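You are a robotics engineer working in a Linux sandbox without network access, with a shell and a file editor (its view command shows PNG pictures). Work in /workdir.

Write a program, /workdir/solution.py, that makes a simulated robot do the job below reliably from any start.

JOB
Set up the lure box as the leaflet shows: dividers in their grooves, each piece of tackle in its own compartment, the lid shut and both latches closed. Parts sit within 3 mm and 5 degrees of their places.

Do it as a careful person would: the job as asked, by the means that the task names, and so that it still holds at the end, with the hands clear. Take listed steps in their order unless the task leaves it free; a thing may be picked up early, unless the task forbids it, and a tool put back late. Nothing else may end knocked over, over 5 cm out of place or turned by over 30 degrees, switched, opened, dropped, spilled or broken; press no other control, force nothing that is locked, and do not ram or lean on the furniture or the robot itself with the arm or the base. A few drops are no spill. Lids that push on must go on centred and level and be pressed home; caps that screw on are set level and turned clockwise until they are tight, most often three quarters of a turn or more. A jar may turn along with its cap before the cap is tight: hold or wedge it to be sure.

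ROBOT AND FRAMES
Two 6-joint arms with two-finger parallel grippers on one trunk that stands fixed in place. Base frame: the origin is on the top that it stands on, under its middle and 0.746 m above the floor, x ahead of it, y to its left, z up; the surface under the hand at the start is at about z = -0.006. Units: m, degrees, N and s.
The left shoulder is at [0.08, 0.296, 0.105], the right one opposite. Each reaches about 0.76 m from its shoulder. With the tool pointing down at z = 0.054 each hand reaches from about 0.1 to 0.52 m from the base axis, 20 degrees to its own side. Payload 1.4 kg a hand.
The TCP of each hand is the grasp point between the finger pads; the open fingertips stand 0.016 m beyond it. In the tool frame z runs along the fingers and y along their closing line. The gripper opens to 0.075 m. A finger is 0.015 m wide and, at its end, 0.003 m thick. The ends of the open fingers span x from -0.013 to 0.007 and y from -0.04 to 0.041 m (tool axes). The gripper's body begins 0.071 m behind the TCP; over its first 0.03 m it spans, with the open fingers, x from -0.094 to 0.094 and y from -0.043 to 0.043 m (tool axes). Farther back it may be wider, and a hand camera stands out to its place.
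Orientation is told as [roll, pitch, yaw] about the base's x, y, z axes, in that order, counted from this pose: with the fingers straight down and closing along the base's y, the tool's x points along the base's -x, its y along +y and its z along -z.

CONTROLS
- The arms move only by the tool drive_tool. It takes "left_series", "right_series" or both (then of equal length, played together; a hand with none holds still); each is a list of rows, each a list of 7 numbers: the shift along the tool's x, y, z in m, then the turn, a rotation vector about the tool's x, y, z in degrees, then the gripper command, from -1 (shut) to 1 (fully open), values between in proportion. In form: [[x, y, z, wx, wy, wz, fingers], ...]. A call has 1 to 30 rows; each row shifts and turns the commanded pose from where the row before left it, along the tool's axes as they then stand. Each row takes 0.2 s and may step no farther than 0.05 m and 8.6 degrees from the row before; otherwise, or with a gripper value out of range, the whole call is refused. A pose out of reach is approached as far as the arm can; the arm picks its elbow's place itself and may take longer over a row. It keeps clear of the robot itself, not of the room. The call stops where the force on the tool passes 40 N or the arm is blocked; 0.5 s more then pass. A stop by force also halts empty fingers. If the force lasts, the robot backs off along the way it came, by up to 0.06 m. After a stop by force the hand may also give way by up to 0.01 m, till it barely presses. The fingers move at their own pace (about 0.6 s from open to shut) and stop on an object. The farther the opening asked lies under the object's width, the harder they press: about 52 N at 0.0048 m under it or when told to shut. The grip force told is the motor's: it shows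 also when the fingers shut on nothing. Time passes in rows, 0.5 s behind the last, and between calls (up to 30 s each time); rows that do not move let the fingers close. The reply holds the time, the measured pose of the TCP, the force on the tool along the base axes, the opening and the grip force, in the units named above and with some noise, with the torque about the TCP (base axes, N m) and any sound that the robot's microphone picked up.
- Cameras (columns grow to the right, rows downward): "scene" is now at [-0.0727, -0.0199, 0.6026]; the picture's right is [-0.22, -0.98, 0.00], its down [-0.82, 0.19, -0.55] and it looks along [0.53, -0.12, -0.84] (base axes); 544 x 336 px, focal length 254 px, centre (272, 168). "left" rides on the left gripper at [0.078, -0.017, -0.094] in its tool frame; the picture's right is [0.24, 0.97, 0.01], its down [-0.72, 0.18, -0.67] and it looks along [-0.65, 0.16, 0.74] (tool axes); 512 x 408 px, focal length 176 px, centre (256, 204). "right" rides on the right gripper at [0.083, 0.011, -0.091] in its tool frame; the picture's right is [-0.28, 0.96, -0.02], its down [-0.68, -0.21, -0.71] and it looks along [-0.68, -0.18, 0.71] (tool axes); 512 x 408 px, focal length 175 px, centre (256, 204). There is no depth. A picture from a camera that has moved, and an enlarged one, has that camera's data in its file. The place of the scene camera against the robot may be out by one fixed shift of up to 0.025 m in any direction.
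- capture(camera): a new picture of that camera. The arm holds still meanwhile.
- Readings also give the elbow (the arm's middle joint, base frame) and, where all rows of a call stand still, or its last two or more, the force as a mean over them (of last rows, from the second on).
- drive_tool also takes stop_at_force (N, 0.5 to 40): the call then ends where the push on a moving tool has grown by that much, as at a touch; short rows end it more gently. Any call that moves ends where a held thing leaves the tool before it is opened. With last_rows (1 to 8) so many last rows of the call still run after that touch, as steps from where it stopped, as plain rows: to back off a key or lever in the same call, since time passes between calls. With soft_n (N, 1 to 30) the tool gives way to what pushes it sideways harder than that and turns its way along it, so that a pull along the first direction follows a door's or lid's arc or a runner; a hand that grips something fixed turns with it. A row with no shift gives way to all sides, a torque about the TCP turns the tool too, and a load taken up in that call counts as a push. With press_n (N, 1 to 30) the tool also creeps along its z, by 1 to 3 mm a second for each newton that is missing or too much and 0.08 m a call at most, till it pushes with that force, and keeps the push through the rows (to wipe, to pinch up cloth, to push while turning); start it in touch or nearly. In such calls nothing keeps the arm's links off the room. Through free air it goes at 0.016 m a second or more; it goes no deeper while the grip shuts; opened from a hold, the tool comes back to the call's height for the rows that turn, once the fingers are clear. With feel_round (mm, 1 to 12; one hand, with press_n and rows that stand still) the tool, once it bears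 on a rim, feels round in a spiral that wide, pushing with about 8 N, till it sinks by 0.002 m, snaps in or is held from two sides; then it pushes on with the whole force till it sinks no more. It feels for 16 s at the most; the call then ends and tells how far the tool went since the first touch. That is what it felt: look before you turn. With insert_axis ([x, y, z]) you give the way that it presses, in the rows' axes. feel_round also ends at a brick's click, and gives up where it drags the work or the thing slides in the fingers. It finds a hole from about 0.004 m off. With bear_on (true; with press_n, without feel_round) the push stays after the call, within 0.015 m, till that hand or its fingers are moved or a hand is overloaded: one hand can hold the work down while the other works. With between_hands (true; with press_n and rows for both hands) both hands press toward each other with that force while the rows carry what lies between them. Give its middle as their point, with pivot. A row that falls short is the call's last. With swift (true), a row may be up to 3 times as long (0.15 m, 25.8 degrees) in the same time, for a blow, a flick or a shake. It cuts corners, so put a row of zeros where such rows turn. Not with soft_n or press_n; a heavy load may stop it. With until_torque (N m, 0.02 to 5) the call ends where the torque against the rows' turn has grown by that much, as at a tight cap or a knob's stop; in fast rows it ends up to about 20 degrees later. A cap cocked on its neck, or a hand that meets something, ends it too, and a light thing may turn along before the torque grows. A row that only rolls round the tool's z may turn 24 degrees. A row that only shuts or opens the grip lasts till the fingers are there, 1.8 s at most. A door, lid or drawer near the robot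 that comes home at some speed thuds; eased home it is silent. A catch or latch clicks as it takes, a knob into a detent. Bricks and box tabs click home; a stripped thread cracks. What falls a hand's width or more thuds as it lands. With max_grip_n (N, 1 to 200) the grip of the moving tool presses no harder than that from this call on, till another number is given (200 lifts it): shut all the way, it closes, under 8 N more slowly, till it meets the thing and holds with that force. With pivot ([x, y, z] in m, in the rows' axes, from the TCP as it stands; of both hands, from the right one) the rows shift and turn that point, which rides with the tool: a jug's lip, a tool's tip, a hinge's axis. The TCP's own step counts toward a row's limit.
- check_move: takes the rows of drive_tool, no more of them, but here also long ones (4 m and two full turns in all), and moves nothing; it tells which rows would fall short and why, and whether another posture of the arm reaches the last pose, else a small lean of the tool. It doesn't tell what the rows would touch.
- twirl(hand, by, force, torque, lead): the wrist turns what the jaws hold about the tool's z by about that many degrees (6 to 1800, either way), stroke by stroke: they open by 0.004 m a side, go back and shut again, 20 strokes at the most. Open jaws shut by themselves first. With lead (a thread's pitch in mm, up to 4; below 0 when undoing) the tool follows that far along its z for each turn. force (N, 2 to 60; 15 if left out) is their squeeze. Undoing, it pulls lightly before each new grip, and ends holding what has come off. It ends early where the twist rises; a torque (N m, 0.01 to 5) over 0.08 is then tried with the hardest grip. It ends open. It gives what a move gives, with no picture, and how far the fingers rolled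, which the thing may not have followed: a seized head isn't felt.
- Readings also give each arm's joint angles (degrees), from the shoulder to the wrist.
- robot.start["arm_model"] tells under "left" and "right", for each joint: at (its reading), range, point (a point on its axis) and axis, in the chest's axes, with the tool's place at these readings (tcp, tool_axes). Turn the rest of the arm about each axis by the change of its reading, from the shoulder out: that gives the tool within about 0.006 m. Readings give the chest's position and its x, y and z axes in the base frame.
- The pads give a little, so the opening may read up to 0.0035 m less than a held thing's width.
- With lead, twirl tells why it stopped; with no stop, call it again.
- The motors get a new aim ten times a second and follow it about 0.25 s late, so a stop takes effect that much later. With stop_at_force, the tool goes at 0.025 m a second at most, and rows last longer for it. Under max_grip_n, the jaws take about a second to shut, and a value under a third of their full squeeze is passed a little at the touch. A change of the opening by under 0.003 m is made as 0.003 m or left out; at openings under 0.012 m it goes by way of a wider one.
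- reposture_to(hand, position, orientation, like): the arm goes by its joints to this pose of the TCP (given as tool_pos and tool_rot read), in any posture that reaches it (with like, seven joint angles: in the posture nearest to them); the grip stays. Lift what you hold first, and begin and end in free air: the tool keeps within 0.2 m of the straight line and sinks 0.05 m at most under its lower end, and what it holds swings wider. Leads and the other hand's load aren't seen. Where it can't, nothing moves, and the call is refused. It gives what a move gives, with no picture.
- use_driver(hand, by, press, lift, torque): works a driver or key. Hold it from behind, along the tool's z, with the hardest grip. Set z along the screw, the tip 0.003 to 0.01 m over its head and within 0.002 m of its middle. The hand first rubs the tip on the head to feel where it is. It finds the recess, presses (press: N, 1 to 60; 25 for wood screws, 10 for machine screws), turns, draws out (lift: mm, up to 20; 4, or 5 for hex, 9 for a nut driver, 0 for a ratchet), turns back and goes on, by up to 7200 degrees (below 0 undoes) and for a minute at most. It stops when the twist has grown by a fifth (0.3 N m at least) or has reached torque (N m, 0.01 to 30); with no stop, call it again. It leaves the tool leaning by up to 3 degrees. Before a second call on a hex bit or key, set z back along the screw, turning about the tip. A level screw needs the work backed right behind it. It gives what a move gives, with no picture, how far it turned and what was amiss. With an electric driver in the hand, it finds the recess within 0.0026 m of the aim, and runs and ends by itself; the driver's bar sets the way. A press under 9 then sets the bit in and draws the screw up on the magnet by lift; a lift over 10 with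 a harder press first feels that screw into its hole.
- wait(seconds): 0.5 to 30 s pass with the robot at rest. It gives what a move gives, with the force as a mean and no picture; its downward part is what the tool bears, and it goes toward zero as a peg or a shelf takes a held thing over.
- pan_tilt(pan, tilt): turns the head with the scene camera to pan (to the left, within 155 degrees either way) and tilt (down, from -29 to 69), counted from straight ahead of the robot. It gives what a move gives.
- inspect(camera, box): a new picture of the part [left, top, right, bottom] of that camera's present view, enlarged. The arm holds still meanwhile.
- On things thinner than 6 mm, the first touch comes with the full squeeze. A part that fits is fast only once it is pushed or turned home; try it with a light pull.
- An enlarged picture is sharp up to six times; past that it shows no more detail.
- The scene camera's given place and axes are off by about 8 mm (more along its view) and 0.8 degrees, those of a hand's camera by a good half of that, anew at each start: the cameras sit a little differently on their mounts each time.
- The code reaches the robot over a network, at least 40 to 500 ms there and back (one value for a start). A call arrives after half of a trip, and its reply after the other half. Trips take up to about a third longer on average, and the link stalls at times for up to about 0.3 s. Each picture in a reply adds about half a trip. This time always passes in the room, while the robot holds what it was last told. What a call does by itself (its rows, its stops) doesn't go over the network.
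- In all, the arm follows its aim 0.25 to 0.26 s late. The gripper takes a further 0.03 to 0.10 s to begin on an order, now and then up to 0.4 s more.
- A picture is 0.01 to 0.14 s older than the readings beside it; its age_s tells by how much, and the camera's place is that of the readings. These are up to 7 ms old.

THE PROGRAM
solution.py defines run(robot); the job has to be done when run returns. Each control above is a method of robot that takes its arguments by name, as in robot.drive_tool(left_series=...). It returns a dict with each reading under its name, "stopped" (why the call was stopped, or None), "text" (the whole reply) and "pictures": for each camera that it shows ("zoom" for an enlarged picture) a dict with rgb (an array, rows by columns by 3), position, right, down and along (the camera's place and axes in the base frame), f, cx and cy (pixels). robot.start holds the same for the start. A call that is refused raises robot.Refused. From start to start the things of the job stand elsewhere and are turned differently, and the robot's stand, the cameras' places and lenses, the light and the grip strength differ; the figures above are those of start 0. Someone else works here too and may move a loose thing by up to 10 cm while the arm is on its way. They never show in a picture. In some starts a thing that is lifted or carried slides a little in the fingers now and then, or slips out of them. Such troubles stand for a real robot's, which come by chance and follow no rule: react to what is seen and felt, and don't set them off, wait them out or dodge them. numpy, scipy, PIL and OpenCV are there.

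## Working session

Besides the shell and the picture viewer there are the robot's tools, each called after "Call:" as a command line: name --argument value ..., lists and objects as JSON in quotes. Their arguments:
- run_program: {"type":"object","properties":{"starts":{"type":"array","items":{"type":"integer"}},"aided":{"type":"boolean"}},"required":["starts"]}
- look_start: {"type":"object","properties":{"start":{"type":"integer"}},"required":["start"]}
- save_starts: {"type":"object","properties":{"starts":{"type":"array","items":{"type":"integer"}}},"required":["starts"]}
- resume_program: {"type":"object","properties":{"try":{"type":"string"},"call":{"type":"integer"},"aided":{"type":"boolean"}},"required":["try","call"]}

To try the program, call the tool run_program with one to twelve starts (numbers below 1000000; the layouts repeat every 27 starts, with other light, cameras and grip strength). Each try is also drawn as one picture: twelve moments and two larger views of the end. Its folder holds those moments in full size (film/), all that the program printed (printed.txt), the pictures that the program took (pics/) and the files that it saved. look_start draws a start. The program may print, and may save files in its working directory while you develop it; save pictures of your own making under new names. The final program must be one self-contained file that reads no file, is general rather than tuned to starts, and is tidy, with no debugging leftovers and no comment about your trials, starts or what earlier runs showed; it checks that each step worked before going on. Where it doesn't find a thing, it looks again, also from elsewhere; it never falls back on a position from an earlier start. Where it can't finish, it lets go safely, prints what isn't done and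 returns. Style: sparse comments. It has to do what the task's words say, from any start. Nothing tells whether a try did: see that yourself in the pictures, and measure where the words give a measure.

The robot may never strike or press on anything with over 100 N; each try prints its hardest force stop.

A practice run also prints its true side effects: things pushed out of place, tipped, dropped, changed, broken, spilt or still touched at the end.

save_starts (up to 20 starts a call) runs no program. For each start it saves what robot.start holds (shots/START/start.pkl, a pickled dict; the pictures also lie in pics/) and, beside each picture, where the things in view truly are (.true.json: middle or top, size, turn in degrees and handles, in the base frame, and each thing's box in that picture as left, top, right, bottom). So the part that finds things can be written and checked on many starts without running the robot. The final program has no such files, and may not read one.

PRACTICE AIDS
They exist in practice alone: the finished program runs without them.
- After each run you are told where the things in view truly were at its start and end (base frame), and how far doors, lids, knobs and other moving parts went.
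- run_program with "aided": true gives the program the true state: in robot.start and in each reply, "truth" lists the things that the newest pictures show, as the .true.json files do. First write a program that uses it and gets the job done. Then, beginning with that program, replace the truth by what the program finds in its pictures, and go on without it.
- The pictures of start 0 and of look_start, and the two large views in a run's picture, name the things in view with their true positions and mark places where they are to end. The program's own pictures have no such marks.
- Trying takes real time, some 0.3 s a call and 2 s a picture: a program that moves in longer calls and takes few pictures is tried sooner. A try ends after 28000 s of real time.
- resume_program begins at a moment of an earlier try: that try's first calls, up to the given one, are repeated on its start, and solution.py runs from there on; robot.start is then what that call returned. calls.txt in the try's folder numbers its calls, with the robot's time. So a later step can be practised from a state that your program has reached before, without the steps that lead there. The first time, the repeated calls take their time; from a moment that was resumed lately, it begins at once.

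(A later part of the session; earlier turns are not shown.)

```bash
cd /workdir/dev; cat p4_rig.py
```

```text
# ---------------------------------------------------------------- the robot: calibration, arms, cameras

class Trouble(Exception):
    """A step that did not work."""


BARRED = 'it would meet the robot'
RAISED = [-15, 70, 70, 0, 0]


class Calibration:
    """What is known of the box's pose and of the errors of the joints and cameras, refined picture by picture."""

    BOX, SCENE, ARM = slice(0, 4), slice(4, 13), {'left': slice(13, 33), 'right': slice(33, 53)}
    JITTER = np.array([0.08] * 6 + [0.0003] * 3 + [0.0015] * 3)

    def __init__(self, start):
        arm = [1.5] * 3 + [2.8] * 3 + [0.04, 0.06, 0.3] + [0.006] * 3 + [0.007] * 3 + [0.02] * 3 + [0.003, 0.006]
        self.cov = np.diag(np.square([0, 0, 0.007, 0] + [0.014] * 3 + [0.006] * 3 + [0.012] * 3 + arm + arm))
        self.x, self.rough_box = np.zeros(len(self.cov)), pose([0, 0, -0.006])
        self.mount = {side: inv(fk(side, read_joints(start, side))) @ camera_pose(start['pictures'][side])
                      for side in ARM_BASE}
        # Amid the work the errors nearly cancel at the fingertips.
        for side, turn in (('left', -20), ('right', 20)):
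            q = np.array([turn, 10.0, 95, 75, 0, 0])
            tips = np.array([self.tool(side, q, x)[:3, 3] for x in np.eye(len(self.x) + 1, len(self.x)) * 1e-6])
            J = (tips[:-1] - tips[-1]).T / 1e-6
            self.cov -= self.cov @ J.T @ np.linalg.inv(J @ self.cov @ J.T + np.eye(3) * 0.004 ** 2) @ J @ self.cov

    def box(self, x=None):
        b = (self.x if x is None else x)[self.BOX]
        return nudged(self.rough_box, [b[0], b[1], b[2], 0, 0, b[3]])

    def joint_errors(self, side, torques, x=None):
        a = (self.x if x is None else x)[self.ARM[side]]
        return a[:6] + np.r_[0, a[6:9], 0, 0] * torques + np.array([0, 0, 0, 0.18, 0.1, 0]) * np.tanh(torques / 0.1)

    def stand(self, side, x=None):
        """How the arm truly stands against its nominal place."""
        a = (self.x if x is None else x)[self.ARM[side]]
        return nudged(pose(ARM_BASE[side]), [*a[15:19], a[19] - 0.015, 0]) @ pose(-ARM_BASE[side])

    def tool(self, side, q, x=None):
        return self.stand(side, x) @ fk(side, q + self.joint_errors(side, weight_torques(side, q), x))

    def hand_camera(self, side, x=None):
        return nudged(self.mount[side], (self.x if x is None else x)[self.ARM[side]][9:15])

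    def camera(self, view, x=None, jitter=np.zeros(12)):
        x = self.x if x is None else x
        if view.camera == 'scene':
            s = x[self.SCENE]
            return nudged(shifted(view.told, s[:3]) @ nudged(pose(), s[3:]), jitter[6:])
        return nudged(self.tool(view.camera, view.q + jitter[:6], x) @ self.hand_camera(view.camera, x), jitter[6:])

    def reset_box(self, T):
        """Starts afresh from a rough pose; the table's height is kept."""
        free = [0, 1, 3]
        self.rough_box = pose([*T[:2, 3], self.rough_box[2, 3]], T[:3, :3])
        self.x[free], self.cov[free], self.cov[:, free] = 0, 0, 0
        self.loosen_box(0.05, 12)

    def move_box(self, T):
        self.x[[0, 1, 3]] += gap(self.box(), T)[[0, 1, 5]]

    def loosen_box(self, shift, turn):
        self.cov[self.BOX, self.BOX] += np.diag(np.square([shift, shift, 0, rad(turn)]))

    def learn(self, view, place, bands, reach, least):
        """Takes in one picture of a known shape; place(x, jitter) is its pose in the camera."""
        n = len(self.x)
        prior = np.diag(np.r_[np.zeros(n), self.JITTER ** 2])
        prior[:n, :n] = self.cov
        step, cov, quality = fit_bands([(view, lambda y: place(self.x + y[:n], y[n:]), bands)], prior, reach)
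        surprise = step @ np.linalg.solve(prior + np.eye(len(prior)) * 1e-14, step)
        quality -= 0.012 * max(0, surprise - 12)
        if quality > least:
            self.x, self.cov = self.x + step[:n], cov[:n, :n]
            view.T = self.camera(view, jitter=step[n:])
        return quality

    def learn_box(self, view, bands, reach, least=0.4):
        return self.learn(view, lambda x, jitter: inv(self.camera(view, x, jitter)) @ self.box(x), bands, reach, least)

    def learn_next(self, view, bands, count):
        """Takes in a hand's view of the box after count others. Returns its quality, or 0 where it does not fit them."""
        for reach in ((0.025, 0.05), (0.015, 0.035), (0.012, 0.025), (0.008, 0.02))[min(count, 3)]:
            quality = self.learn_box(view, bands, reach)
            if quality > 0.4:
                return quality
        return 0.0


class Space:
    """Where one arm is free to be, with its fingers opened to width and a load (balls in the tool's frame).

    Fingers and load may come nearer to the table, at the height floor, by dip.
    """

    frame, travel = Solids(FRAME), np.array([0.01, 0.01, 0.008, 0.005, 0.004, 0.0025])

    def __init__(self, arm, blocks, floor, width, load=None, dip=0.0):
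        self.side, self.stand, self.errors, self.shunned, self.solids = arm.side, arm.stand, arm.errors, arm.shunned, Solids(blocks)
        parts = hand_parts(arm.side, width)
        tips = np.vstack(parts[:2] + ([] if load is None else [load]))
        self.hand = np.vstack([tips] + parts[2:4] + [p + [0, 0, 0, 0.002] for p in parts[4:]])
        self.floor = floor - dip * (np.arange(len(self.hand) + 3) < len(tips))

    def gaps(self, q):
        """The least distances to the room and to the robot itself."""
        T, (wrist, forearm, upper) = link_parts(self.side, q, self.stand)
        hand = np.vstack([moved(T, self.hand), wrist + [0, 0, 0, 0.005]])
        room = min((hand[:, 2] - hand[:, 3] - self.floor).min(), self.solids.clearance(hand))
        if room < -0.003:
            return room, 0.0
        own = min(1.5 * guard_gap(self.side, q - self.errors) + 0.002, self.frame.clearance(hand))
        for far in [norm((q - shunned) * self.travel) for shunned in self.shunned]:
            own = min(own - 0.003 * (far < 0.04), 0.4 * far - 0.004)
        return min(room, self.solids.clearance(np.vstack([forearm, upper[1:]])) - 0.005), own

    def clearance(self, q):
        room, own = self.gaps(q)
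        return min(room, own - 0.004)

    def passes(self, a, b, need):
        """Whether the straight way between two joint settings keeps need(q) clear."""
        length, s = np.abs(b - a) @ self.travel + 1e-9, 0.0
        while s < length:
            q = a + (b - a) * s / length
            room = self.clearance(q)
            if room < need(q):
                return False
            s += max(0.008, room)
        return True

    def route(self, a, b, margin):
        """Joint waypoints from a to b, or None. Near its ends the way may be as tight as they are."""
        if self.gaps(b)[1] < -0.003:
            return None
        ends = [(q, fk(self.side, q), self.clearance(q) - 0.002) for q in (a, b)]

        def need(q):
            p = fk(self.side, q)[:3, 3]
            return min(margin, *(room + 0.15 * norm(p - T[:3, 3]) for _, T, room in ends))

        if self.passes(a, b, need):
            return [a, b]
        rng = np.random.default_rng(1)
        trees = [[(a, None)], [(b, None)]]
        low = np.array([min(a[0], b[0]) - 25, -50, 40, 0, -50, -115])
        high = np.array([max(a[0], b[0]) + 25, 60, 130, 86, 50, 115])
        for turn in range(500):
            goal, tips = np.clip(rng.uniform(low, high), Q_LOW + 4, Q_HIGH - 4), [None, None]
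            for k in (turn % 2, 1 - turn % 2):
                node = min(trees[k], key=lambda n: np.abs(n[0] - goal) @ [2, 2, 2, 1, 1, 0.5])
                while node[0] is not goal:
                    d = goal - node[0]
                    q = goal if np.abs(d).max() <= 15 else node[0] + d * 15 / np.abs(d).max()
                    if not self.passes(q, node[0], need):
                        break
                    node = (q, node)
                    trees[k].append(node)
                tips[k], goal = node, node[0]
            if tips[0][0] is tips[1][0]:
                halves = [[], []]
                for half, node in zip(halves, tips):
                    while node:
                        half.append(node[0])
                        node = node[1]
                return self.shortened(halves[0][::-1] + halves[1][1:], need, rng)
        return None

    def shortened(self, way, need, rng):
        for _ in range(25):
            i, j = np.sort(rng.integers(len(way), size=2))
            if j > i + 1 and self.passes(way[i], way[j], need):
                way[i:j + 1] = np.linspace(way[i], way[j], j - i + 1)
        return way


class Arm:
    """One arm. Poses and joint angles are true ones; the errors of the readings and the friction are made up for."""

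    PLAY = np.array([0.18, 0.05, 0.0, 0.03, 0.08, 0.05])
    STIFFNESS = rad([80, 80, 80, 10, 10, 10])
    adrift = False  #D

    def __init__(self, rig, side):
        self.rig, self.side = rig, side
        self.command = read_pose(rig.reply, side)
        self.read = read_joints(rig.reply, side)
        self.aim, self.links, self.sense = self.read.copy(), self.read.copy(), np.zeros(6)
        self.opening, self.calibrated, self.adrift, self.refused, self.shunned = OPEN, False, False, None, []
        self.parked = np.array([-125.0, 0, 65, 75, 0, 0] if side == 'right' else [self.read[0], *RAISED])
        self.update(self.read)

    def update(self, read):
        self.read, self.width = read, self.rig.reply[self.side + '_gripper_width']
        self.links = np.clip(self.links, read - self.PLAY, read + self.PLAY)

    @property
    def q(self):
        return self.links + self.rig.known.joint_errors(self.side, weight_torques(self.side, self.links))

    @property
    def errors(self):
        return self.rig.known.joint_errors(self.side, np.array([0, 8, 5.5, 0.1, 0, 0]))

    @property
    def stand(self):
        return self.rig.known.stand(self.side)

    @property
    def T(self):
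        return self.tool(self.q)

    @property
    def other(self):
        return self.rig.arms['left' if self.side == 'right' else 'right']

    def tool(self, q):
        return self.stand @ fk(self.side, q)

    def parts(self, q=None):
        T, links = link_parts(self.side, self.q if q is None else q, self.stand)
        return [moved(T, part) for part in hand_parts(self.side, self.width)] + links

    def solve(self, T, margin=1.0):
        q = ik(self.side, inv(self.stand) @ T)
        if q is None:
            return None
        read = q - self.errors
        return q if (read > Q_LOW + margin).all() and (read < Q_HIGH - margin).all() and read[2] > 21 + margin else None

    def aim_for(self, q, sense):
        """The joint command under which the arm, coming in these senses, rests at q."""
        torques = weight_torques(self.side, q)
        friction = np.array([0.4, 0.3, 0.2, 0.6, 0.5, 0.55]) + np.array([0, 0.1, 0.12, 0.35, 0.5, 0]) * np.abs(torques)
        sag = np.array([0, 0.02, 0.02, 0.3, 0.55, 0]) * torques
        return q - self.rig.known.joint_errors(self.side, torques) + sense * (friction + self.PLAY) - sag

    def rows(self, poses):
        """Rows for these poses, rounded as the robot rounds them, and the commands before and after each."""
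        rows, commands = [], [self.command]
        for T in poses:
            D = inv(commands[-1]) @ T
            shift, turn = D[:3, 3].round(4), deg(rotvec(D[:3, :3])).round(2)
            rows.append(np.r_[shift, turn, 2 * self.opening / OPEN - 1].tolist())
            commands.append(commands[-1] @ pose(shift, rot(rad(turn))))
        return {self.side + '_series': rows}, commands

    def send(self, aims, step=0.04, rest=1, **options):
        """Drives through joint commands. Returns why the call was stopped, or None."""
        last, before = self.aim, fk(self.side, self.aim) if aims else self.command
        poses = between(self.command, before, int(apart(self.command, before) / 0.004 + 1.9))[1:]
        visited = [last] * len(poses)
        for aim in aims:
            aim = np.clip(aim, np.maximum(Q_LOW + 0.1, [-180, -180, 18, -180, -180, -180]), Q_HIGH - 0.1)
            for n in range(1, 400):
                part = [fk(self.side, q) for q in np.linspace(last, aim, n + 1)[1:]]
                moves = np.array([gap(A, B) for A, B in zip([before] + part, part)])
                if norm(moves[:, :3], axis=1).max() < step and deg(norm(moves[:, 3:], axis=1)).max() < min(8.3, step * 300):
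                    break
            poses, visited = poses + part, visited + list(np.linspace(last, aim, n + 1)[1:])
            last, before = aim, part[-1]
        space = Space(self, [around(part) for part in self.other.parts()], -1.0, OPEN)
        guard = min([guard_gap(self.side, q) for q in visited], default=1)
        tight = guard < 0.025 or any(space.gaps(q)[0] < 0.044 for q in visited[::-2])
        poses, visited = poses + [before] * rest, visited + [last] * rest
        for first in range(0, len(poses), 30):
            rows, commands = self.rows(poses[first:first + 30])
            short = tight and re.search(r'fall short: rows? (\d+)', self.rig.call('check_move', **rows)['text'])
            if short:
                log('BARRED', self.rig.robot.last_text[:200])
                self.refused = visited[first + int(short.group(1)) - 1]
                return BARRED
            reply = self.rig.call('drive_tool', **rows, **options)
            short = re.search(r'arm can: rows? (\d+).*?short by ([\d.]+) m and ([\d.]+)', reply['text'])
            self.adrift |= bool(short or reply['stopped'] or guard < 0.004)
            if reply['stopped']:
                self.command, self.aim, self.sense = read_pose(reply, self.side), self.read.copy(), np.zeros(6)
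                return reply['stopped']
            if short:
                log('SHORT', short.group(0))
                A, B = commands[int(short.group(1)) - 1:][:2]
                left = (float(short.group(2)) + 0.1 * rad(float(short.group(3)))) / (norm(gap(A, B).reshape(2, 3), axis=1) @ [1, 0.1] + 1e-6)
                self.command, self.aim, self.sense = nudged(A, gap(A, B) * max(0, 1 - left)), self.read.copy(), np.zeros(6)
                self.refused = visited[first + int(short.group(1)) - 1]
                return BARRED
            self.command, self.aim = commands[-1], visited[first + len(commands) - 2]
        return None

    def anchor(self):
        """Rows count from the robot's last command. This sets it anew, where rows may have been cut short."""
        turn = Rotation.from_matrix(self.command[:3, :3] @ DOWN.T).as_euler('xyz', degrees=True).round(1)
        self.command, self.adrift = pose(self.command[:3, 3].round(4), rz(turn[2]) @ ry(turn[1]) @ rx(turn[0]) @ DOWN), False
        self.rig.call('reposture_to', hand=self.side, position=self.command[:3, 3].tolist(), orientation=turn.tolist(),
                      like=self.rig.reply[self.side + '_joint angles'])

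    def follow(self, way, step=0.04, **options):
        aims, last = [], self.q
        passed = np.vstack([last] + [np.linspace(a, b, 40) for a, b in zip([last] + way, way)])
        for q in way:
            going = np.abs(q - last) > 0.06
            self.sense = np.where(going, np.sign(q - last), self.sense)
            last = np.where(going, q, last)
            aims.append(self.aim_for(q, self.sense))
        stopped = self.send(aims, step, **options)
        if stopped == BARRED:
            self.shunned.append(passed[np.argmin(norm((passed - self.refused) * Space.travel, axis=1))])
        return stopped

    def glide(self, *poses, step=0.01, start=None, **options):
        """Moves along straight lines through these poses, as far as they are in reach."""
        way = []
        for A, B in zip((self.T if start is None else start,) + poses, poses):
            move = gap(A, B)
            n = int(max(norm(move[:3]) / 0.008, deg(norm(move[3:])) / 3)) + 1
            way += [self.solve(nudged(A, move * k / n), -3.0) for k in range(1, n + 1)]
        return self.follow(list(itertools.takewhile(lambda q: q is not None, way)), step, **options)

    def settle(self, T, within=0.0007, tries=5):
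        """Works off what the friction has left of a move. Returns the distance that remains."""
        for attempt in range(tries + 1):
            miss = gap(self.T, T)
            if attempt == tries or (norm(miss[:3]) < within and norm(miss[3:]) < within * 15):
                return norm(miss[:3])
            weight = np.array([1, 1, 1, 0.08, 0.08, 0.08])
            J = jacobian(self.side, self.q) * weight[:, None]
            moving = np.ones(6, bool)
            for least in (0.05, 0.1, None):
                turn = np.linalg.solve((J * moving).T @ (J * moving) + np.eye(6) * 0.0004 ** 2, (J * moving).T @ (weight * miss))
                if least:
                    moving &= np.abs(turn) > least
            sense = np.where(moving, np.sign(turn), self.sense)
            usual = self.aim_for(self.q + turn, sense)
            aim = np.where(sense == self.sense, np.clip(self.aim + turn, usual - 0.7, usual + 0.7), usual - 0.15 * sense)
            self.sense = sense
            if self.send([aim]):
                return norm(gap(self.T, T)[:3])

    def press(self, T, point, force):
        """Stays at T while a point of the tool pushes with this force. The soft joints are loaded so that it does not skid."""
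        q = self.solve(T, -5)
        q = self.q if q is None else q
        torques = deg(jacobian(self.side, q)).T @ np.r_[force, np.cross(T[:3, :3] @ point, force)]
        self.sense = np.where(np.abs(torques) > 1, np.sign(torques), 0.0)
        aim = self.aim_for(q, self.sense)
        stopped = self.send([aim, aim + torques / self.STIFFNESS], 0.004, rest=3)
        if stopped == BARRED:
            self.shunned.append(q)
        return stopped

    def set_fingers(self, opening, force=None):
        self.opening = float(np.clip(opening, 0, OPEN))
        self.send([], rest=1, **({} if force is None else {'max_grip_n': force}))
        for _ in range(3):
            before = self.width
            if abs(before - self.opening) < 0.001:
                break
            self.send([], rest=2)
            if abs(self.width - before) < 0.0005:
                break

    def has(self, thing):
        return self.opening == 0 and max(0.0006, 0.7 * thing.width - 0.002) < self.width < 1.2 * thing.width + 0.002


class Rig:
    def __init__(self, robot):
        self.robot, self.reply = robot, robot.start
        self.known = Calibration(robot.start)
        self.arms = {side: Arm(self, side) for side in ('right', 'left')}
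        self.lenses = dict(robot.start['pictures'])
        self.able, self.sounds = list(self.arms.values()), []

    def call(self, name, **arguments):
        reply = getattr(self.robot, name)(**arguments)
        if reply.get('heard'):
            self.sounds.append(str(reply['heard']))
        if 'right_tool_pos' in reply:
            self.reply = reply
            for arm in self.arms.values():
                arm.update(read_joints(reply, arm.side))
        return reply

    def view(self, camera, pic, white=None):
        view = View(pic, None)
        view.camera, view.told = camera, camera_pose(pic)
        if camera != 'scene':
            arm = self.arms[camera]
            arm.update(joints_near(camera, arm.read, view.told @ inv(self.known.mount[camera]), 0.5))
            view.q = arm.links
        view.T = self.known.camera(view)
        for side, arm in self.arms.items():
            for k, part in enumerate(arm.parts()):
                if side != camera or k != 6:
                    view.hide(part, 0.002 if side == camera and k < 6 else 0.008)
        for solid in FRAME:
            view.hide(corners(solid))
        view.white = table_colour(view) if white is None else white
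        return view

    def wide(self, camera):
        self.lenses[camera] = self.call('capture', camera=camera)['pictures'][camera]
        return self.view(camera, self.lenses[camera])

    def turn_head(self, pan, tilt):
        self.call('pan_tilt', pan=float(np.clip(pan, -150, 150)), tilt=float(np.clip(tilt, 0, 68)))
        return self.wide('scene')

    def close_up(self, whole, points, tiles=1):
        """An enlarged picture of these points in the latest wide view, put together from up to so many tiles."""
        left, top, w, h = cv2.boundingRect(whole.paint(np.zeros_like(whole.hidden), points))
        span, middle = np.array([w, h]), np.array([left + w / 2, top + h / 2])
        grids = [np.array([i, j]) for i in (1, 2, 3) for j in (1, 2, 3) if i * j <= tiles]
        grid = min(grids, key=lambda g: max(1 / 6, ((span / g + 2) / whole.size).max()) * g.prod() ** 0.15)
        share = max(((span / grid + 2) / whole.size).max(), 1 / 6)
        if min(w, h) < 2 or share > 0.85:
            return whole
        size = np.round(whole.size * share).astype(int)
        total = np.minimum((size - 2) * grid + 2, whole.size)
        corner = np.clip(np.round(middle - total / 2), 0, whole.size - total).astype(int)
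        mosaic = None
        for i, j in np.ndindex(*grid):
            at = corner + (total - size) * [i, j] // np.maximum(grid - 1, 1)
            tile = self.call('inspect', camera=whole.camera, box=np.r_[at, at + size].tolist())['pictures']['zoom']
            gain = (whole.rgb[at[1]:at[1] + size[1], at[0]:at[0] + size[0]].mean((0, 1)) + 1) / (np.mean(tile['rgb'], (0, 1)) + 1)
            if mosaic is None:
                shape = tuple((total * tile['f'] / whole.f).astype(int))
                mosaic = dict(tile, rgb=np.zeros(shape[::-1] + (3,), np.float32))
            A = np.float32([[1, 0, mosaic['cx'] - tile['cx']], [0, 1, mosaic['cy'] - tile['cy']]])
            here = cv2.warpAffine(np.ones(tile['rgb'].shape[:2], np.float32), A, shape) > 0.01
            mosaic['rgb'][here] = cv2.warpAffine(np.float32(tile['rgb'] * gain), A, shape, borderMode=cv2.BORDER_REPLICATE)[here]
        view = self.view(whole.camera, mosaic, whole.white)
        view.T = whole.T @ inv(whole.told) @ view.told
        return view
```

```bash
cd /workdir/dev; cat p6_scene.py
```

```text
# ---------------------------------------------------------------- the things of the job

GROOVES = [(k * PITCH, -ROW) for k in (-2, -1, 0, 1)] + [(k * PITCH, ROW) for k in (-1, 1)]
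SLOT_SHAPE = Shape(corners(block(pose([0, 0, RACK[2]]), [-0.0022, -RACK[1], -0.0001], [0.0022, RACK[1], 0])))
RACK_PARTS = [(Shape(corners(block(pose(), RACK * [-1, -1, 0], RACK)), 'wood'), pose())] + [(SLOT_SHAPE, pose([x, 0, 0])) for x in SLOTS]


def lid_frame(B, angle):
    return B @ pose([0, 0.087, BOX[2]], rx(-angle))


def lid_block(B, angle):
    return block(lid_frame(B, angle), [-BOX[0], -LID, -0.001], [BOX[0], 0, 0.005])


def tab_block(B, angle):
    return block(lid_frame(B, angle), [-0.03, -0.184, -0.001], [0.03, 0, 0.005])


def latch_frame(B, x, angle):
    return B @ pose([x, -0.088, 0.022], rx(angle))


def disc(radius, bottom, top, tint=None, n=40, at=pose()):
    return Shape(apply(at, np.vstack([ring(radius, bottom, n), ring(radius, top, n)])), tint)


class Part:
    """A thing to grip. It is at T on the table, at seat in the box or at slot in the rack; place is the seat it is to have.

    It is gripped at the height grip with the force squeeze; where it is alike, it may be let go in any of its yaws.
    An outline counts as its own from the quality fair on, and beyond doubt from good on.
    """

    T, seat, slot, place, done = None, None, None, None, False
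    squeeze, slack, leans, alike, fair, good, failed = 15, 0.014, (0,), True, 0.25, 0.35, ()


class Divider(Part):
    name, width, slack, grip, squeeze, yaws = 'divider', 0.003, 0.02, 0.028, 200, (90, 270)
    points = np.vstack([lattice([-0.0015, 0.0015], [-0.0395, 0.0395], [0.004, 0.035]),
                        lattice([-0.0006, 0.0006], [-0.0375, 0.0375], [0, 0.039])])
    shapes, racked_shape = [Shape(points, 'light')], Shape(points)
    balls = np.c_[lattice([0], np.linspace(-0.036, 0.036, 7), [0.003, 0.02, 0.036]), np.full(21, 0.003)]

    def __init__(self, x):
        self.slot, self.measured = pose([x, 0, SLOT_FLOOR]), False

    def solid(self, T):
        return block(T, DIVIDER * [-1, -1, 0], DIVIDER)


class Round(Part):
    yaws, turns, anchor = range(0, 360, 15), 1, (0, 0)

    def __init__(self, name, colour, x, radius, level):
        self.name, self.mark, self.level, self.place = name, colour, level, pose([x, -ROW, FLOOR])
        self.balls = np.vstack([np.c_[ring(self.width / 2 - 0.008, z, 8), np.full(8, 0.008)] for z in (0.008, self.height - 0.008)])
        self.score = round_score(colour, radius, level)

    def solid(self, T):
        return drum(T, self.width / 2, 0, self.height)


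class Bobber(Round):
    width, height, grip, leans = 0.031, 0.034, 0.014, (0, -20, 20)

    def __init__(self, colour, x):
        super().__init__(colour + ' bobber', colour, x, 0.015, 0.015)
        rings = [ring(0.0155 * np.cos(a), 0.014 + 0.0155 * np.sin(a), 32) for a in rad(np.arange(-64, 90, 12))]
        self.shapes = [Shape(np.vstack(rings[4:]), colour), Shape(np.vstack(rings)), disc(0.003, 0.0339, 0.034)]

    def rolled(self, view, centre, screens):
        """Its turn away from upright, by where its coloured cap and its button show."""
        N, eye = unit(np.random.default_rng(0).normal(size=(1500, 3))), view.T[:3, 3]
        cap, button = ((gather([view], self.mark, P[None], 0.4)[0] - 0.4) * ~behind(P, eye, screens)
                       for P in (centre + 0.015 * N, centre + 0.0185 * N))
        facing = N @ unit(eye - centre)
        axis = N[np.argmax((N @ N.T > -0.3) @ (cap * np.maximum(facing - 0.1, 0)) + 18 * button * (abs(facing) < 0.45) + 3 * N[:, 2])]
        return rot(np.arccos(axis[2]) * unit(np.cross(UP, axis)))


class Tub(Round):
    width, height, grip = 0.032, 0.028, 0.021

    def __init__(self, name, colour, x):
        super().__init__(name + ' tub', colour, x, 0.016, 0.025)
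        self.shapes = [disc(0.016, 0.0205, 0.0277, colour)]


class Spool(Round):
    width, height, grip = 0.056, 0.018, 0.011

    def __init__(self, x):
        super().__init__('leader spool', 'pink', x, 0.0215, 0.018)
        self.shapes = [disc(0.0215, 0.0179, 0.018, 'pink'), disc(0.028, 0.016, 0.018)]


class Bait(Part):
    width, height, grip, level, yaws, turns, alike, leans = 0.019, 0.018, 0.009, 0.01, (0, 180), 16, False, (0, -15, 15)
    fair, good = 0.17, 0.27
    profile = np.array([[-31.3, -29.5, -25, -19.5, -14.4, -5, 5, 15, 25, 31, 34],
                        [1.5, 3.8, 6.2, 7.9, 8.9, 9.7, 9.2, 7.8, 5.4, 3.3, 1.5]]).T / 1000
    points = np.vstack([np.c_[np.full(20, x), ring(wide, 0, 20)[:, :2] * [1, 0.94] + [0, 0.009]] for x, wide in profile])
    lip = Shape(corners(block(pose([-0.0265, -0.0055, 0.009], rz(220)), [0, -0.0006, -0.0055], [0.0125, 0.0006, 0.0055])))
    eye = [disc(radius, 0, 0.0001, tint, n, pose([-0.0225, 0.0028, 0.0152], rx(-22) @ ry(-15)))
           for radius, tint, n in ((0.0015, 'dark', 16), (0.0029, None, 12))]
    eyelets = [disc(0.002, 0.009, 0.0091, None, 10, pose([x, y, 0])) for x, y in ((-0.0335, 0), (0.0358, 0), (-0.0035, -0.0113))]
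    balls = beads([-0.028, 0, 0.009, 0.009], [0.026, 0, 0.009, 0.009], 5)

    def __init__(self, colour, x):
        self.name, self.place, self.score = colour + ' crankbait', pose([x + 0.0022, ROW + 0.0005, FLOOR]), bait_score(colour)
        if colour == 'white':
            self.mark, self.anchor, body = 'red', (-0.024, 0), [Shape(self.points), Shape(self.points[:100], 'warm')]
        else:
            self.mark, self.anchor, body = colour, (0, 0), [Shape(self.points, 'cool' if colour == 'blue' else 'warm')]
        self.shapes = body + [self.lip] + self.eye + self.eyelets

    def solid(self, T):
        return block(T, [-0.037, -0.013, 0], [0.035, 0.01, self.height], 0.008)


class Handle(Part):
    """A place where the box or the rack is gripped to slide it."""

    yaws, squeeze, alike = (0, 180), 200, False

    def __init__(self, name, width, grip, seat=None, slot=None):
        self.name, self.width, self.grip, self.seat, self.slot = name, width, grip, seat, slot


def fence(*points):
    """Balls along the lines through these points."""
    return np.vstack([beads([*a, 0.003], [*b, 0.003], int(norm(np.subtract(a, b)) / 0.015) + 2) for a, b in zip(points, points[1:])])


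HANDLES = {'rack': [Handle('rack', 2 * RACK[1], 0.01, slot=pose([x, 0, 0])) for x in (0, -0.034, 0.034, -0.068, 0.068, -0.09, 0.09)],
           'box': [Handle('box', WALL, 0.041, seat=pose([x, y, 0], rz(a)))
                   for x, y, a in [(x, 0, 0) for x in (-0.022, 0.022, -0.066, 0.066, -0.11, 0.11)] +
                   [(x, y, 90) for x in (-0.1335, 0.1335) for y in (-0.03, 0.03)]]}
OUTLINES = {'rack': fence(*[(0.1 * i, 0.045 * j, 0.01) for i, j in ((1, 1), (1, -1), (-1, -1), (-1, 1), (1, 1))]),
            'box': np.vstack([fence((0, -0.085, 0.02), (0.057, -0.115, 0.02), (0.093, -0.115, 0.02), (0.133, -0.085, 0.02),
                                    (0.133, 0.087, 0.02), (0, 0.087, 0.02)) * [side, 1, 1, 1] for side in (1, -1)] +
                             [fence((0.133, 0.09, 0.045), (0.133, 0.2, 0.177), (-0.133, 0.2, 0.177), (-0.133, 0.09, 0.045))])}


def tackle_list():
    """The tackle in the leaflet's order."""
    return [Bobber('red', -0.1105), Tub('split shot', 'blue', -0.066), Bobber('yellow', -0.022), Tub('swivel', 'purple', 0.022),
            Spool(0.0885), Bait('orange', -2 * PITCH), Bait('blue', 0), Bait('white', 2 * PITCH)]


class Scene:
    """Where everything is."""

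    def __init__(self, rig):
        self.rig, self.tackle, self.dividers = rig, tackle_list(), [Divider(x) for x in SLOTS]
        self.lid, self.latches, self.rack, self.furniture = LID_OPEN, {x: LATCH_OPEN for x in LATCHES}, None, []
        self.supposed_box = None

    @property
    def B(self):
        return self.rig.known.box() if self.supposed_box is None else self.supposed_box

    @property
    def z(self):
        return self.B[2, 3]

    @property
    def bands(self):
        return box_bands if self.lid else shut_box_bands

    @property
    def racked(self):
        return [d for d in self.dividers if d.slot is not None]

    def where(self, thing):
        if thing.slot is not None:
            return None if self.rack is None else self.rack @ thing.slot
        return thing.T if thing.seat is None else self.B @ thing.seat

    def pose_of(self, body):
        return self.B if body == 'box' else self.rack

    def supposing(self, body, T):
        """The scene as it would be with the 'box' or the 'rack' at T."""
        scene = copy.copy(self)
        scene.supposed_box, scene.rack = (T, self.rack) if body == 'box' else (None, T)
        return scene

    def blocks(self, skip=()):
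        B, (x, y, z) = self.B, BOX
        out = self.furniture + [block(B, [-x, c - WALL / 2, 0], [x, c + WALL / 2, z]) for c in (WALL / 2 - y, 0, y - WALL / 2)]
        out += [block(B, [c - WALL / 2, -y, 0], [c + WALL / 2, y, z]) for c in (WALL / 2 - x, x - WALL / 2)]
        if 'ribs' not in skip:
            out += [block(B, [k * PITCH - 0.0036, a, 0], [k * PITCH + 0.0036, b, 0.043]) for k in range(-2, 3)
                    for a, b in ((-y, -0.079), (-0.0045, 0.0045), (0.079, y))]
        if 'lid' not in skip:
            out += [lid_block(B, self.lid), tab_block(B, self.lid)]
        out += [block(latch_frame(B, c, angle), [-0.018, -0.008, -0.003], [0.018, 0.007, 0.031])
                for c, angle in self.latches.items() if c not in skip]
        if self.rack is not None and 'rack' not in skip:
            out.append(block(self.rack, RACK * [-1, -1, 0], RACK))
        return out + [t.solid(self.where(t)) for t in self.dividers + self.tackle if t not in skip and self.where(t) is not None]

    def space(self, arm, width, load=None, skip=(), dip=0.0, planning=False):
        """The arm's free space. For planning, the other arm counts as parked."""
        others = [around(part) for part in arm.other.parts(arm.other.parked if planning else None)]
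        return Space(arm, self.blocks(skip) + others, self.z, width, load, dip)

    def open_to(self, P, margin=0.0, also=()):
        return Solids(self.furniture + FRAME + list(also)).distances(P).min(0) > margin

    def in_box(self, T):
        return (np.abs(inv(self.B) @ T)[:2, 3] < BOX[:2]).all()

    def mask(self, view, also=()):
        """The view with the box, the furniture and these solids hidden."""
        latches = [block(latch_frame(self.B, x, a), [-0.02, -0.009, -0.004], [0.02, 0.008, 0.033]) for x, a in self.latches.items()]
        view.veil = lid_block(self.B, self.lid)
        return view.without(self.furniture + latches + [block(self.B, BOX * [-1, -1, 0], BOX)] + list(also))

    def screens(self, views, T, skip):
        """The solids that may stand between the cameras and a thing at T."""
        blocks = self.blocks(['lid', 'ribs', *skip])
        sight = np.vstack([np.linspace(T[:3, 3], view.T[:3, 3], 20) for view in views])
        return list(itertools.compress(blocks, Solids(blocks).distances(sight).min(1) < 0.06))

    def find_box(self, views, centre, reach):
        """The box's rough pose. A short search also allows for the tackle in it and for a shut lid."""
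        look, least = ('green', 0.75) if reach > 0.3 else ('dusky', 0.5)
        starts = seeds(views, look, self.z + 0.025, lambda P: norm(P - centre, axis=1) < reach, 150)
        T, score = spot(views, box_score(look), starts, self.z, 16, 0.13, spread=0.02)
        log('rough box', score)
        return T if score > least else None

    def find_furniture(self, views):
        def near(P):
            return norm(P - self.B[:3, 3], axis=1) < 0.75

        self.furniture = []
        wall, score = spot(views, wall_score, seeds(views, 'olive', self.z, near, 200), self.z, 24, 0.5, spread=0.03)
        if score > 0.1 and (apply(inv(wall), [self.B[:3, 3], *ARM_BASE.values()])[:, 1] < -0.05).all():
            self.furniture.append(block(wall, [-2, 0, 0], [2, 1, 2]))
        starts = seeds(views, 'busy', self.z + 0.044, lambda P: near(P) & self.open_to(P), 900)
        leaflet, score = spot(views, leaflet_score, starts, self.z, 18, 0.2, (-0.106, 0.026), 0.015)
        if score > 0.55:
            wide, high = LEAFLET_SIZE
            self.furniture += [block(leaflet @ LEAFLET, [-wide - 0.005, -0.003, 0], [wide + 0.005, 0.01, high + 0.005]),
                               block(leaflet, [-wide, 0.09, 0], [wide, 0.2, 0.15])]
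        return score > 0.55

    def find_rack(self, views, centre, reach):
        """Looks for the block with the dividers. Returns whether it was found."""
        views = [self.mask(view) for view in views]
        starts = seeds(views, 'slats', self.z + 0.03, lambda P: norm(P - centre, axis=1) < reach, 600)
        T, _ = spot(views, rack_score, starts, self.z, 12, 0.1, spread=0.015)
        if T is None:
            return False
        starts = apply(T, lattice(np.linspace(-0.03, 0.03, 21), [-0.01, 0, 0.01], [0]))
        T, _ = spot(views, slots_score, starts, self.z, 60, 0.08, spread=0.003)
        if self.rack is not None and T[:3, 0] @ self.rack[:3, 0] < 0:
            T = T @ pose(R=rz(180))
        return self.sight_rack(views, T) and self.sight_rack(views, self.rack)

    def sight_rack(self, views, guess=None):
        """Measures the block, and how the dividers stand in its slots. It is easily taken to be one slot off."""
        fits = []
        for k, x in itertools.product((0, -1, 1), (0, -0.005, 0.005)):
            T = (self.rack if guess is None else guess) @ pose([k * (SLOTS[1] - SLOTS[0]) + x, 0, 0])
            T, quality = match(views, RACK_PARTS, T, [0.004, 0.006, 0, 0, 0, 0.03], [d.solid(T @ d.slot) for d in self.racked])
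            fits.append((quality - 0.045 * abs(k) * (guess is None), T, k))
        quality, T, k = max(fits, key=lambda fit: fit[0])
        log('rack', T[:3, 3], yaw_of(T), quality, k)
        if quality < 0.3:
            return False
        self.rack = T
        if k or guess is not None:
            for d, seen in zip(self.racked, sorted((Divider(x) for x in SLOTS), key=lambda d: -self.sight_slot(d, views))):
                d.slot, d.measured = seen.slot, seen.measured
        else:
            for d in self.racked:
                self.sight_slot(d, views)
        return True

    def sight_slot(self, d, views):
        before, pivot = self.where(d), 0.006 * UP
        slant = max(abs(unit(apply(inv(before), view.T[:3, 3]))[0]) for view in views)
        if d.measured and not 0.15 < slant < 0.6:
            return 1.0
        screens = self.screens(views, before, [other for other in self.racked if abs(other.slot[0, 3] - d.slot[0, 3]) < 0.01])
        starts = itertools.product([0] if d.measured else [0, -0.016, 0.016], [-4, 4])
        T, quality = best_fit(match(views, [(d.racked_shape, pose())], before @ pose(pivot + [0, y, 0], ry(lean)) @ pose(-pivot),
                                    [0.0005, 0.006, 0.0005, 0, 0.05, 0.006], screens, pivot) for y, lean in starts)
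        if quality > d.fair:
            d.slot, d.measured = d.slot @ pose([0, (inv(before) @ T)[1, 3], 0]), slant > 0.15
        return quality

    def find_tackle(self, thing, views, centre, reach, least=0.0):
        """Looks for one piece of tackle on the table. Returns whether it was found."""
        others = [t.solid(t.T) for t in self.tackle if t is not thing and t.T is not None]
        views = [self.mask(view, others) for view in views]
        starts = seeds(views, thing.mark, self.z + thing.level, lambda P: norm(P - centre, axis=1) < reach)
        T, score = spot(views, thing.score, starts, self.z, thing.turns, 0.03, thing.anchor, 0.004)
        if score < 0.55:
            return False
        T, quality = self.fit_lying(thing, views, T)
        log('found', thing.name, T[:3, 3], yaw_of(T), score, quality)
        if quality < max(least, thing.fair):
            return False
        thing.T = T
        return True

    def find_in_box(self, thing, view):
        """The likeliest pose of a piece of tackle in the box."""
        others = [t.solid(self.where(t)) for t in self.tackle if t is not thing and t.seat is not None]
        starts = seeds([view.without(others)], thing.mark, self.z + FLOOR + thing.level,
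                       lambda P: (np.abs(apply(inv(self.B), P)) < BOX - 0.008).all(1), 12)
        guesses = [pose(p, self.B[:3, :3] @ rz(yaw)) @ pose(-np.r_[thing.anchor, 0])
                   for p in starts for yaw in range(0, 360, 360 if thing.alike else 30)]
        return best_fit(self.fit_lying(thing, [view], T) for T in [self.B @ thing.place] + guesses)[0]

    def fit_lying(self, thing, views, T):
        """Fits a piece of tackle that lies near T, either way round. A bobber may have rolled."""
        middle, sigma = thing.grip * UP, [0.003, 0.0035, 0.0002, 0, 0, 0.1 * (not thing.alike)]
        T = pose([*apply(T, middle)[:2], self.z + FLOOR * self.in_box(T)], rz(yaw_of(T if T[2, 2] > 0.9999 else self.B)))
        fits = [self.outline(thing, views, T @ pose(R=rz(turn)), sigma) for turn in (0, 180)[:2 - thing.alike]]
        if isinstance(thing, Bobber) and fits[0][1] < 0.4:
            screens = self.screens(views, T, [thing])
            centre = apply(match(views, [(thing.shapes[1], pose())], T, sigma, screens)[0], middle)
            T = pose(centre, thing.rolled(views[0], centre, screens)) @ pose(-middle)
            T, quality = self.outline(thing, views, T, [0.001] * 3 + [0.05, 0.05, 0])
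            fits += [(T, quality - 0.1)] * bool(T[2, 2] < 0.92)
        return best_fit(fits)

    def outline(self, thing, views, T, sigma):
        return match(views, [(shape, pose()) for shape in thing.shapes], T, sigma, self.screens(views, T, [thing]), thing.grip * UP)

    def refresh(self, view, but=None):
        """Notes the tackle that has been moved, as far as this view tells."""
        for thing in self.tackle:
            if thing is not but and thing.T is not None:
                score = thing.score(lambda name, points, unseen=0.0: gather([view], name, apply(thing.T, points)[None], unseen))
                before = thing.T
                if score[0] < 0.4 and self.find_tackle(thing, [view], before[:3, 3], 0.13) and norm(gap(before, thing.T)[:3]) < 0.015:
                    thing.T = before

    def free_spots(self, view, reserved=()):
        """Bare places on the table, each with its distance to the nearest thing."""
        P = lattice(np.arange(0.1, 0.6, 0.02), np.arange(-0.7, 0.4, 0.02), [self.z])
        patch = np.vstack([ring(0.02, 0, 6), ring(0.04, 0), ring(0.055, 0, 24)])
        bare = gather([self.mask(view)], 'plain', P[:, None] + patch).min(1) > 0.3
        room = Solids(self.blocks() + FRAME + [block(self.B, BOX * [-1, -1, 0], BOX + [0, 0.11, 0]), *reserved]).distances(P).min(0)
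        return P[bare & (room > 0.05)], room[bare & (room > 0.05)]

    def sight_latch(self, x, view):
        """Measures a latch's angle by its orange outline."""
        orange, scores = (layer(view, 'orange') - 0.4) * (view.hidden == 0), []
        for angle in range(int(LATCH_OPEN) + 1):
            mask, T = np.zeros_like(view.hidden), latch_frame(self.B, x, angle)
            for lo, hi in (([-0.018, -0.0035, 0.002], [0.018, -0.0005, 0.03]), ([-0.018, -0.009, 0.0275], [0.018, 0.0065, 0.031])):
                view.paint(mask, corners(block(T, lo, hi)))
            scores.append(orange[mask > 0].sum() / (np.count_nonzero(mask) + 50))
        log('latch', x, np.argmax(scores), max(scores))
        if max(scores) > 0.1:
            self.latches[x] = float(np.argmax(scores))
        return max(scores) > 0.1
```

```bash
cd /workdir/dev; cat p7_plan.py
```

```text
# ---------------------------------------------------------------- choosing grasps

PAD = np.array([-0.001, 0.0, TIP - 0.005])
TILTS = (0, -8, -15, -22, -30, -36, -42, -43.5, -45, -48, -51, 10, 20, 30, 40)
Hold = namedtuple('Hold', 'merit arm tilt lean yaw out')


def leeway(way):
    """The degrees by which these joint settings stay off the joints' limits and off the stretched elbow."""
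    return np.minimum(np.array(way) - Q_LOW - [0, 0, 19, 0, 0, 0], Q_HIGH - way).min()


def grasp(thing, T, hold):
    """The tool's pose for a hold on the thing at T. The flattest holds, for the farthest reach, stay short of its middle."""
    R = rz(hold.yaw) @ rx(hold.lean) @ DOWN @ ry(hold.tilt)
    low = ((FINGER[:, :3] - PAD) @ (R[2] * [1, 0, 1]) - FINGER[:, 3]).min() - abs(R[2, 1]) * (thing.width + thing.slack) / 2
    short = ramp(hold.tilt, -42, -45) * (0.003 + 0.2 * thing.width) * unit(R[:, 2] * [1, 1, 0])
    return T @ pose(max(thing.grip, 0.0025 - low) * UP - R @ PAD - short, R)


def offset_in(tool, G):
    """How far a thing sits off its hold when the fingers close at tool instead of G; they centre it on their line."""
    miss = inv(tool) @ G
    return pose(miss[:3, 3] * [1, 0, 1], rot(rotvec(miss[:3, :3]) * [0, 1, 0]))


def rated(thing, T, hold, space, boxed):
    """The hold with its merit (about the clearance in mm) and its way out, or None where it is impossible."""
    G, best = grasp(thing, T, hold), None
    q = hold.arm.solve(G, 2)
    room, own = (-1, -1) if q is None else space.gaps(q)
    if T[2, 2] < 0.96:
        room = min(room, 3 * ((moved(G, space.hand) @ [0, 0, 1, -1]).min() - apply(T, thing.grip * UP)[2] + thing.grip - 0.002))
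    if min(room, own) < -0.001:
        return None
    ways = [0.05 * UP] if boxed else [0.035 * UP] + [0.03 * unit(UP - 2 * G[:3, 2]) + 0.005 * UP] * (not isinstance(thing, Divider))
    for out in ways:
        above = hold.arm.solve(shifted(G, out), 2)
        if above is not None:
            least, own_least = np.minimum((room, own), space.gaps(above))
            limit = min(leeway([q, above]), 10)
            merit = (1000 * min(3 * least + 0.004 if boxed else least, 0.012, own_least / 2, 0.0015 * limit) +
                     0.2 * limit - 0.03 * abs(hold.tilt) - 0.15 * abs(hold.lean) - 2 * ramp(hold.tilt, -42, -45) - ramp(q[2], 48, 28))
            if min(least, own_least) > -0.001 and (best is None or merit > best.merit + 0.5):
                best = hold._replace(merit=merit, out=out)
    return best


def grip_space(scene, thing, arm, boxed):
    return scene.space(arm, min(OPEN, thing.width + (0.006 if boxed else thing.slack)), skip=[thing], dip=0.02, planning=True)


def much_alike(a, b):
    return a.arm is b.arm and abs(a.tilt - b.tilt) < 10 and abs(wrap(a.yaw - b.yaw)) < 20


def holds(scene, thing, T, boxed, styles=None):
    """All holds on the thing at T, best first; those that have failed count less. A style is (arm, tilt, lean)."""
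    styles = styles or list(itertools.product(scene.rig.able, TILTS, thing.leans))
    spaces = {arm: grip_space(scene, thing, arm, boxed) for arm in {style[0] for style in styles}}
    found = [rated(thing, T, Hold(0, *style, yaw, None), spaces[style[0]], boxed) for style in styles for yaw in thing.yaws]
    found = [hold._replace(merit=hold.merit - 1.5 * sum(much_alike(hold, other) for other in thing.failed)) for hold in found if hold]
    return sorted(found, key=lambda hold: -hold.merit)


def styles_of(found, count):
    """The best few styles of each arm among these holds."""
    styles = list(dict.fromkeys(hold[1:4] for hold in found))
    return [s for k, s in enumerate(styles) if sum(better[0] is s[0] for better in styles[:k]) < count]


def top(found):
    return found[0][0] if found else -np.inf


def pairs(thing, firsts, lasts):
    """(merit, first, last) for the holds at two places that are one and the same in the hand, best first."""
    def kind(hold):
        return hold[1:4 if thing.alike else 5]

    best = {kind(hold): hold for hold in reversed(lasts)}
    found = [(a, best[kind(a)]) for a in firsts if kind(a) in best]
    return sorted([(min(a.merit, b.merit) + 0.1 * (a.merit + b.merit) - 3 * (not a.arm.calibrated), a, b) for a, b in found],
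                  key=lambda leg: -leg[0])


def stopover(scene, thing, firsts, lasts, spots):
    """A place on the table where the thing can be taken anew: (merit, the legs that lead there, its pose)."""
    styles, (P, room), best = [styles_of(firsts, 4), styles_of(lasts, 3)], spots, (-np.inf, [], None)
    if not (firsts and lasts):
        return best
    start = firsts[0].arm.T if scene.where(thing) is None else scene.where(thing)
    cost = 0.08 * (norm(P - start[:3, 3], axis=1) + norm(P - scene.B[:3, 3], axis=1)) - np.minimum(room, 0.11)
    for arm, tilt, _ in (styles[0][0], styles[1][0]):
        cost += 4 * (norm(P[:, :2] - ARM_BASE[arm.side][:2], axis=1) - 0.33 + 0.003 * tilt) ** 2
    for k in range(min(len(P), 70)):
        p = P[np.argmin(cost)]
        cost += 0.1 * np.exp(-(norm(P - p, axis=1) / 0.025) ** 2)
        for yaw in [0] if thing.alike else range(0, 360, 30):
            S = pose(p, rz(yaw))
            there = pairs(thing, firsts, holds(scene, thing, S, False, styles[0]))
            onward = there and pairs(thing, holds(scene, thing, S, False, styles[1]), lasts)
            if onward:
                merits = top(there), top(onward)
                best = max(best, (0.9 * min(merits) + 0.1 * max(merits), there, S), key=lambda found: found[0])
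        if best[0] > min(top(firsts), top(lasts)) - 0.2 * k:
            break
    return best


# ---------------------------------------------------------------- sliding the box or the rack

Slide = namedtuple('Slide', 'merit goal handle hold in_the_way')


def poses_around(T, reach, step, turns):
    """Poses near T, each with the length of the way there."""
    steps = np.arange(-reach, reach + 1e-6, step)
    return [(np.hypot(x, y) + 0.002 * abs(a), nudged(T, [x, y, 0, 0, 0, rad(a)])) for x in steps for y in steps for a in turns]


def best_slide(scene, body, goals, worth, view, movable):
    """The best slide of a body to one of the goals (cost, pose); worth(scene) rates the outcome, up to 10.

    Only the movable tackle may be in its way.
    """
    start, outline = scene.pose_of(body), OUTLINES[body]
    loose = [t for t in scene.dividers + scene.tackle if t.T is not None]
    solids = Solids([t.solid(t.T) for t in loose] + scene.supposing(body, pose(9 * UP)).blocks(loose) + FRAME)
    view, options = scene.mask(view, [(T, half + 0.01, r) for T, half, r in scene.blocks()]), []
    needed = np.minimum(solids.distances(apply(start, outline[:, :3])).min(1) - 0.002, 0.016)
    for cost, goal in goals:
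        swept = np.vstack([apply(T, outline[:, :3]) for T in between(start, goal, 7)[1:]])
        hit = solids.distances(swept).min(1) < needed
        in_the_way = list(itertools.compress(loose, hit))
        if not hit[len(loose):].any() and all(t in movable for t in in_the_way):
            strange = (gather([view], 'pale', swept[swept[:, 2] < scene.z + 0.03], 1.0) < 0.3).mean()
            options.append((cost + 0.15 * len(in_the_way) + 2 * strange, goal, in_the_way))
    best = Slide(-12, None, None, None, None)
    for cost, goal, in_the_way in sorted(options, key=lambda option: option[0]):
        if 10 - 30 * cost <= best.merit:
            break
        merit = min(worth(scene.supposing(body, goal)), 10) - 30 * cost
        for k, handle in enumerate(HANDLES[body]):
            if merit - 0.1 * k <= best.merit:
                break
            found = None
            for there in (scene.supposing(body, T) for T in between(start, goal, 3)):
                here = holds(there, handle, there.where(handle), body == 'box', found and styles_of(found, 20))
                found = here if found is None else [first._replace(merit=m) for m, first, _ in pairs(handle, found, here)]
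                if not found:
                    break
            if merit - 0.1 * k + min(top(found) - 7, 0) > best.merit:
                best = Slide(merit - 0.1 * k + min(top(found) - 7, 0), goal, handle, found[0], in_the_way)
    return best if best.hold else None


# ---------------------------------------------------------------- strokes for the lid and the latches

CAGE, CAGE_DEPTH, PINCH = 0.06, 0.02, 0.045
Stroke = namedtuple('Stroke', 'merit arm style')


def fingertips(B, point, lean, yaw, tilt):
    """The tool's pose with the fingertips' middle at a point of the box."""
    R = rx(lean) @ ry(tilt) @ rz(yaw) @ DOWN
    return B @ pose(point - TIP * R[:, 2], R)


def lid_stroke(B, x, first_lean, last_lean, yaw, tilt, end=0):
    """Comes down over the lid's edge with open fingers, and takes it along to the angle end."""
    poses = []
    for angle in np.arange(LID_OPEN + 4, end, -5):
        lean = np.interp(angle, [20, LID_OPEN], [last_lean, first_lean])
        aside = (CAGE / 2 - 0.002) * np.clip((90 - angle) / 20, -1, 1)
        tips = apply(lid_frame(pose(), angle), [x, -LID, 0.002]) + rx(lean) @ [0, aside, -CAGE_DEPTH]
        poses.append(fingertips(B, tips + max(0, BOX[2] + 0.004 + np.sin(rad(lean)) * CAGE / 2 - tips[2]) * UP, lean, yaw, tilt))
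    away = [shifted(poses[-1], B[:3, :3] @ d) for d in ([0, -0.022, 0.002], [0, -0.025, 0.025])]
    return [shifted(poses[0], 0.04 * B[:3, :3] @ rx(first_lean) @ UP)] + poses + away * (end == 0)


def lid_styles():
    lid, hand = Solids([lid_block(pose(), 90), tab_block(pose(), 90)]), np.vstack([PALM, HEEL, *STALK.values()]) * [1, 0, 1, 1]
    for x, yaw, tilt in itertools.product((-0.118, 0.118, -0.082, 0.082, -0.046, 0.046), (0, 180), range(-60, 61, 10)):
        if lid.clearance(moved(fingertips(pose(), apply(lid_frame(pose(), 90), [x, CAGE_DEPTH - LID, 0]), 0, yaw, tilt), hand)) > 0.006:
            for first, last in itertools.product((-20, -35, -5, 10), (35, 20, 5, -10)):
                yield 0.08 * abs(tilt) + 0.08 * abs(first + 20) + 0.25 * (35 - last), (x, first, last, yaw, tilt)


def latch_stroke(B, x, lean, yaw, tilt):
    """Swings a latch up against the lid with the back of the shut fingers."""
    poses, thickness = [], 0.002 + 0.004 * abs(np.sin(rad(yaw)))
    for angle in np.linspace(LATCH_OPEN, 7, 10):
        lip = apply(latch_frame(pose(), x, angle), [0, -0.009, 0.0295])
        poses.append(fingertips(B, lip - rx(lean) @ [0, thickness, np.interp(angle, [7, 50], [0.01, 0.015])], lean, yaw, tilt))
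    out = -B[:3, 1]
    return ([shifted(poses[0], 0.014 * out + 0.04 * B[:3, :3] @ rx(lean) @ UP), shifted(poses[0], 0.011 * out)] + poses +
            [shifted(poses[-1], 0.008 * out), shifted(poses[-1], 0.01 * out + 0.035 * UP)])


def pinch_stroke(B, x, lean, yaw, tilt):
    """Sets one finger on the lid and the other before the latch."""
    T = fingertips(B, np.array([x, -0.063, LID_TOP]) - rx(lean) @ [0, PINCH / 2, 0], lean, yaw, tilt)
    return [shifted(T, 0.035 * B[:3, :3] @ rx(lean) @ UP), T]


def latch_styles(x, leans=(25, 15, 5, -5), yaws=range(0, -181, -30)):
    for lean, yaw, tilt in itertools.product(leans, yaws, range(-40, 41, 10)):
        yield 0.15 * abs(tilt) + 0.4 * abs(lean - leans[0]) + 2 * abs(np.sin(rad(yaw))), (x, lean, yaw, tilt)


def strokes(scene, stroke, styles, width, skip):
    """The ways to make a stroke, best first. A style is (cost, the stroke's arguments)."""
    found, styles = [], sorted(styles)
    for arm in scene.rig.able:
        space = scene.space(arm, width, skip=skip, dip=0.02, planning=True)
        for cost, style in styles:
            merit = 22 - cost - 6 * (not arm.calibrated)
            if len(found) > 5 and merit < found[5].merit:
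                break
            poses = stroke(scene.B, *style)
            poses = poses[:-1:1 + len(poses) // 10] + poses[-1:]
            way = list(itertools.takewhile(lambda q: q is not None, (arm.solve(T, 3) for T in poses)))
            if len(way) == len(poses):
                room, own = np.min([space.gaps(q) for q in way], axis=0)
                if min(room, own) > 0:
                    merit += 1000 * min(room, own / 2, 0.002 * leeway(way), 0.02) + 0.1 * min(leeway(way), 20) - 22
                    found = sorted(found + [Stroke(merit, arm, style)], key=lambda s: -s.merit)
    return found


def latch_room(scene):
    """How well the arms get at the latches."""
    return min(top(strokes(scene, latch_stroke, latch_styles(x), 0, ['lid', x])) for x in LATCHES)
```

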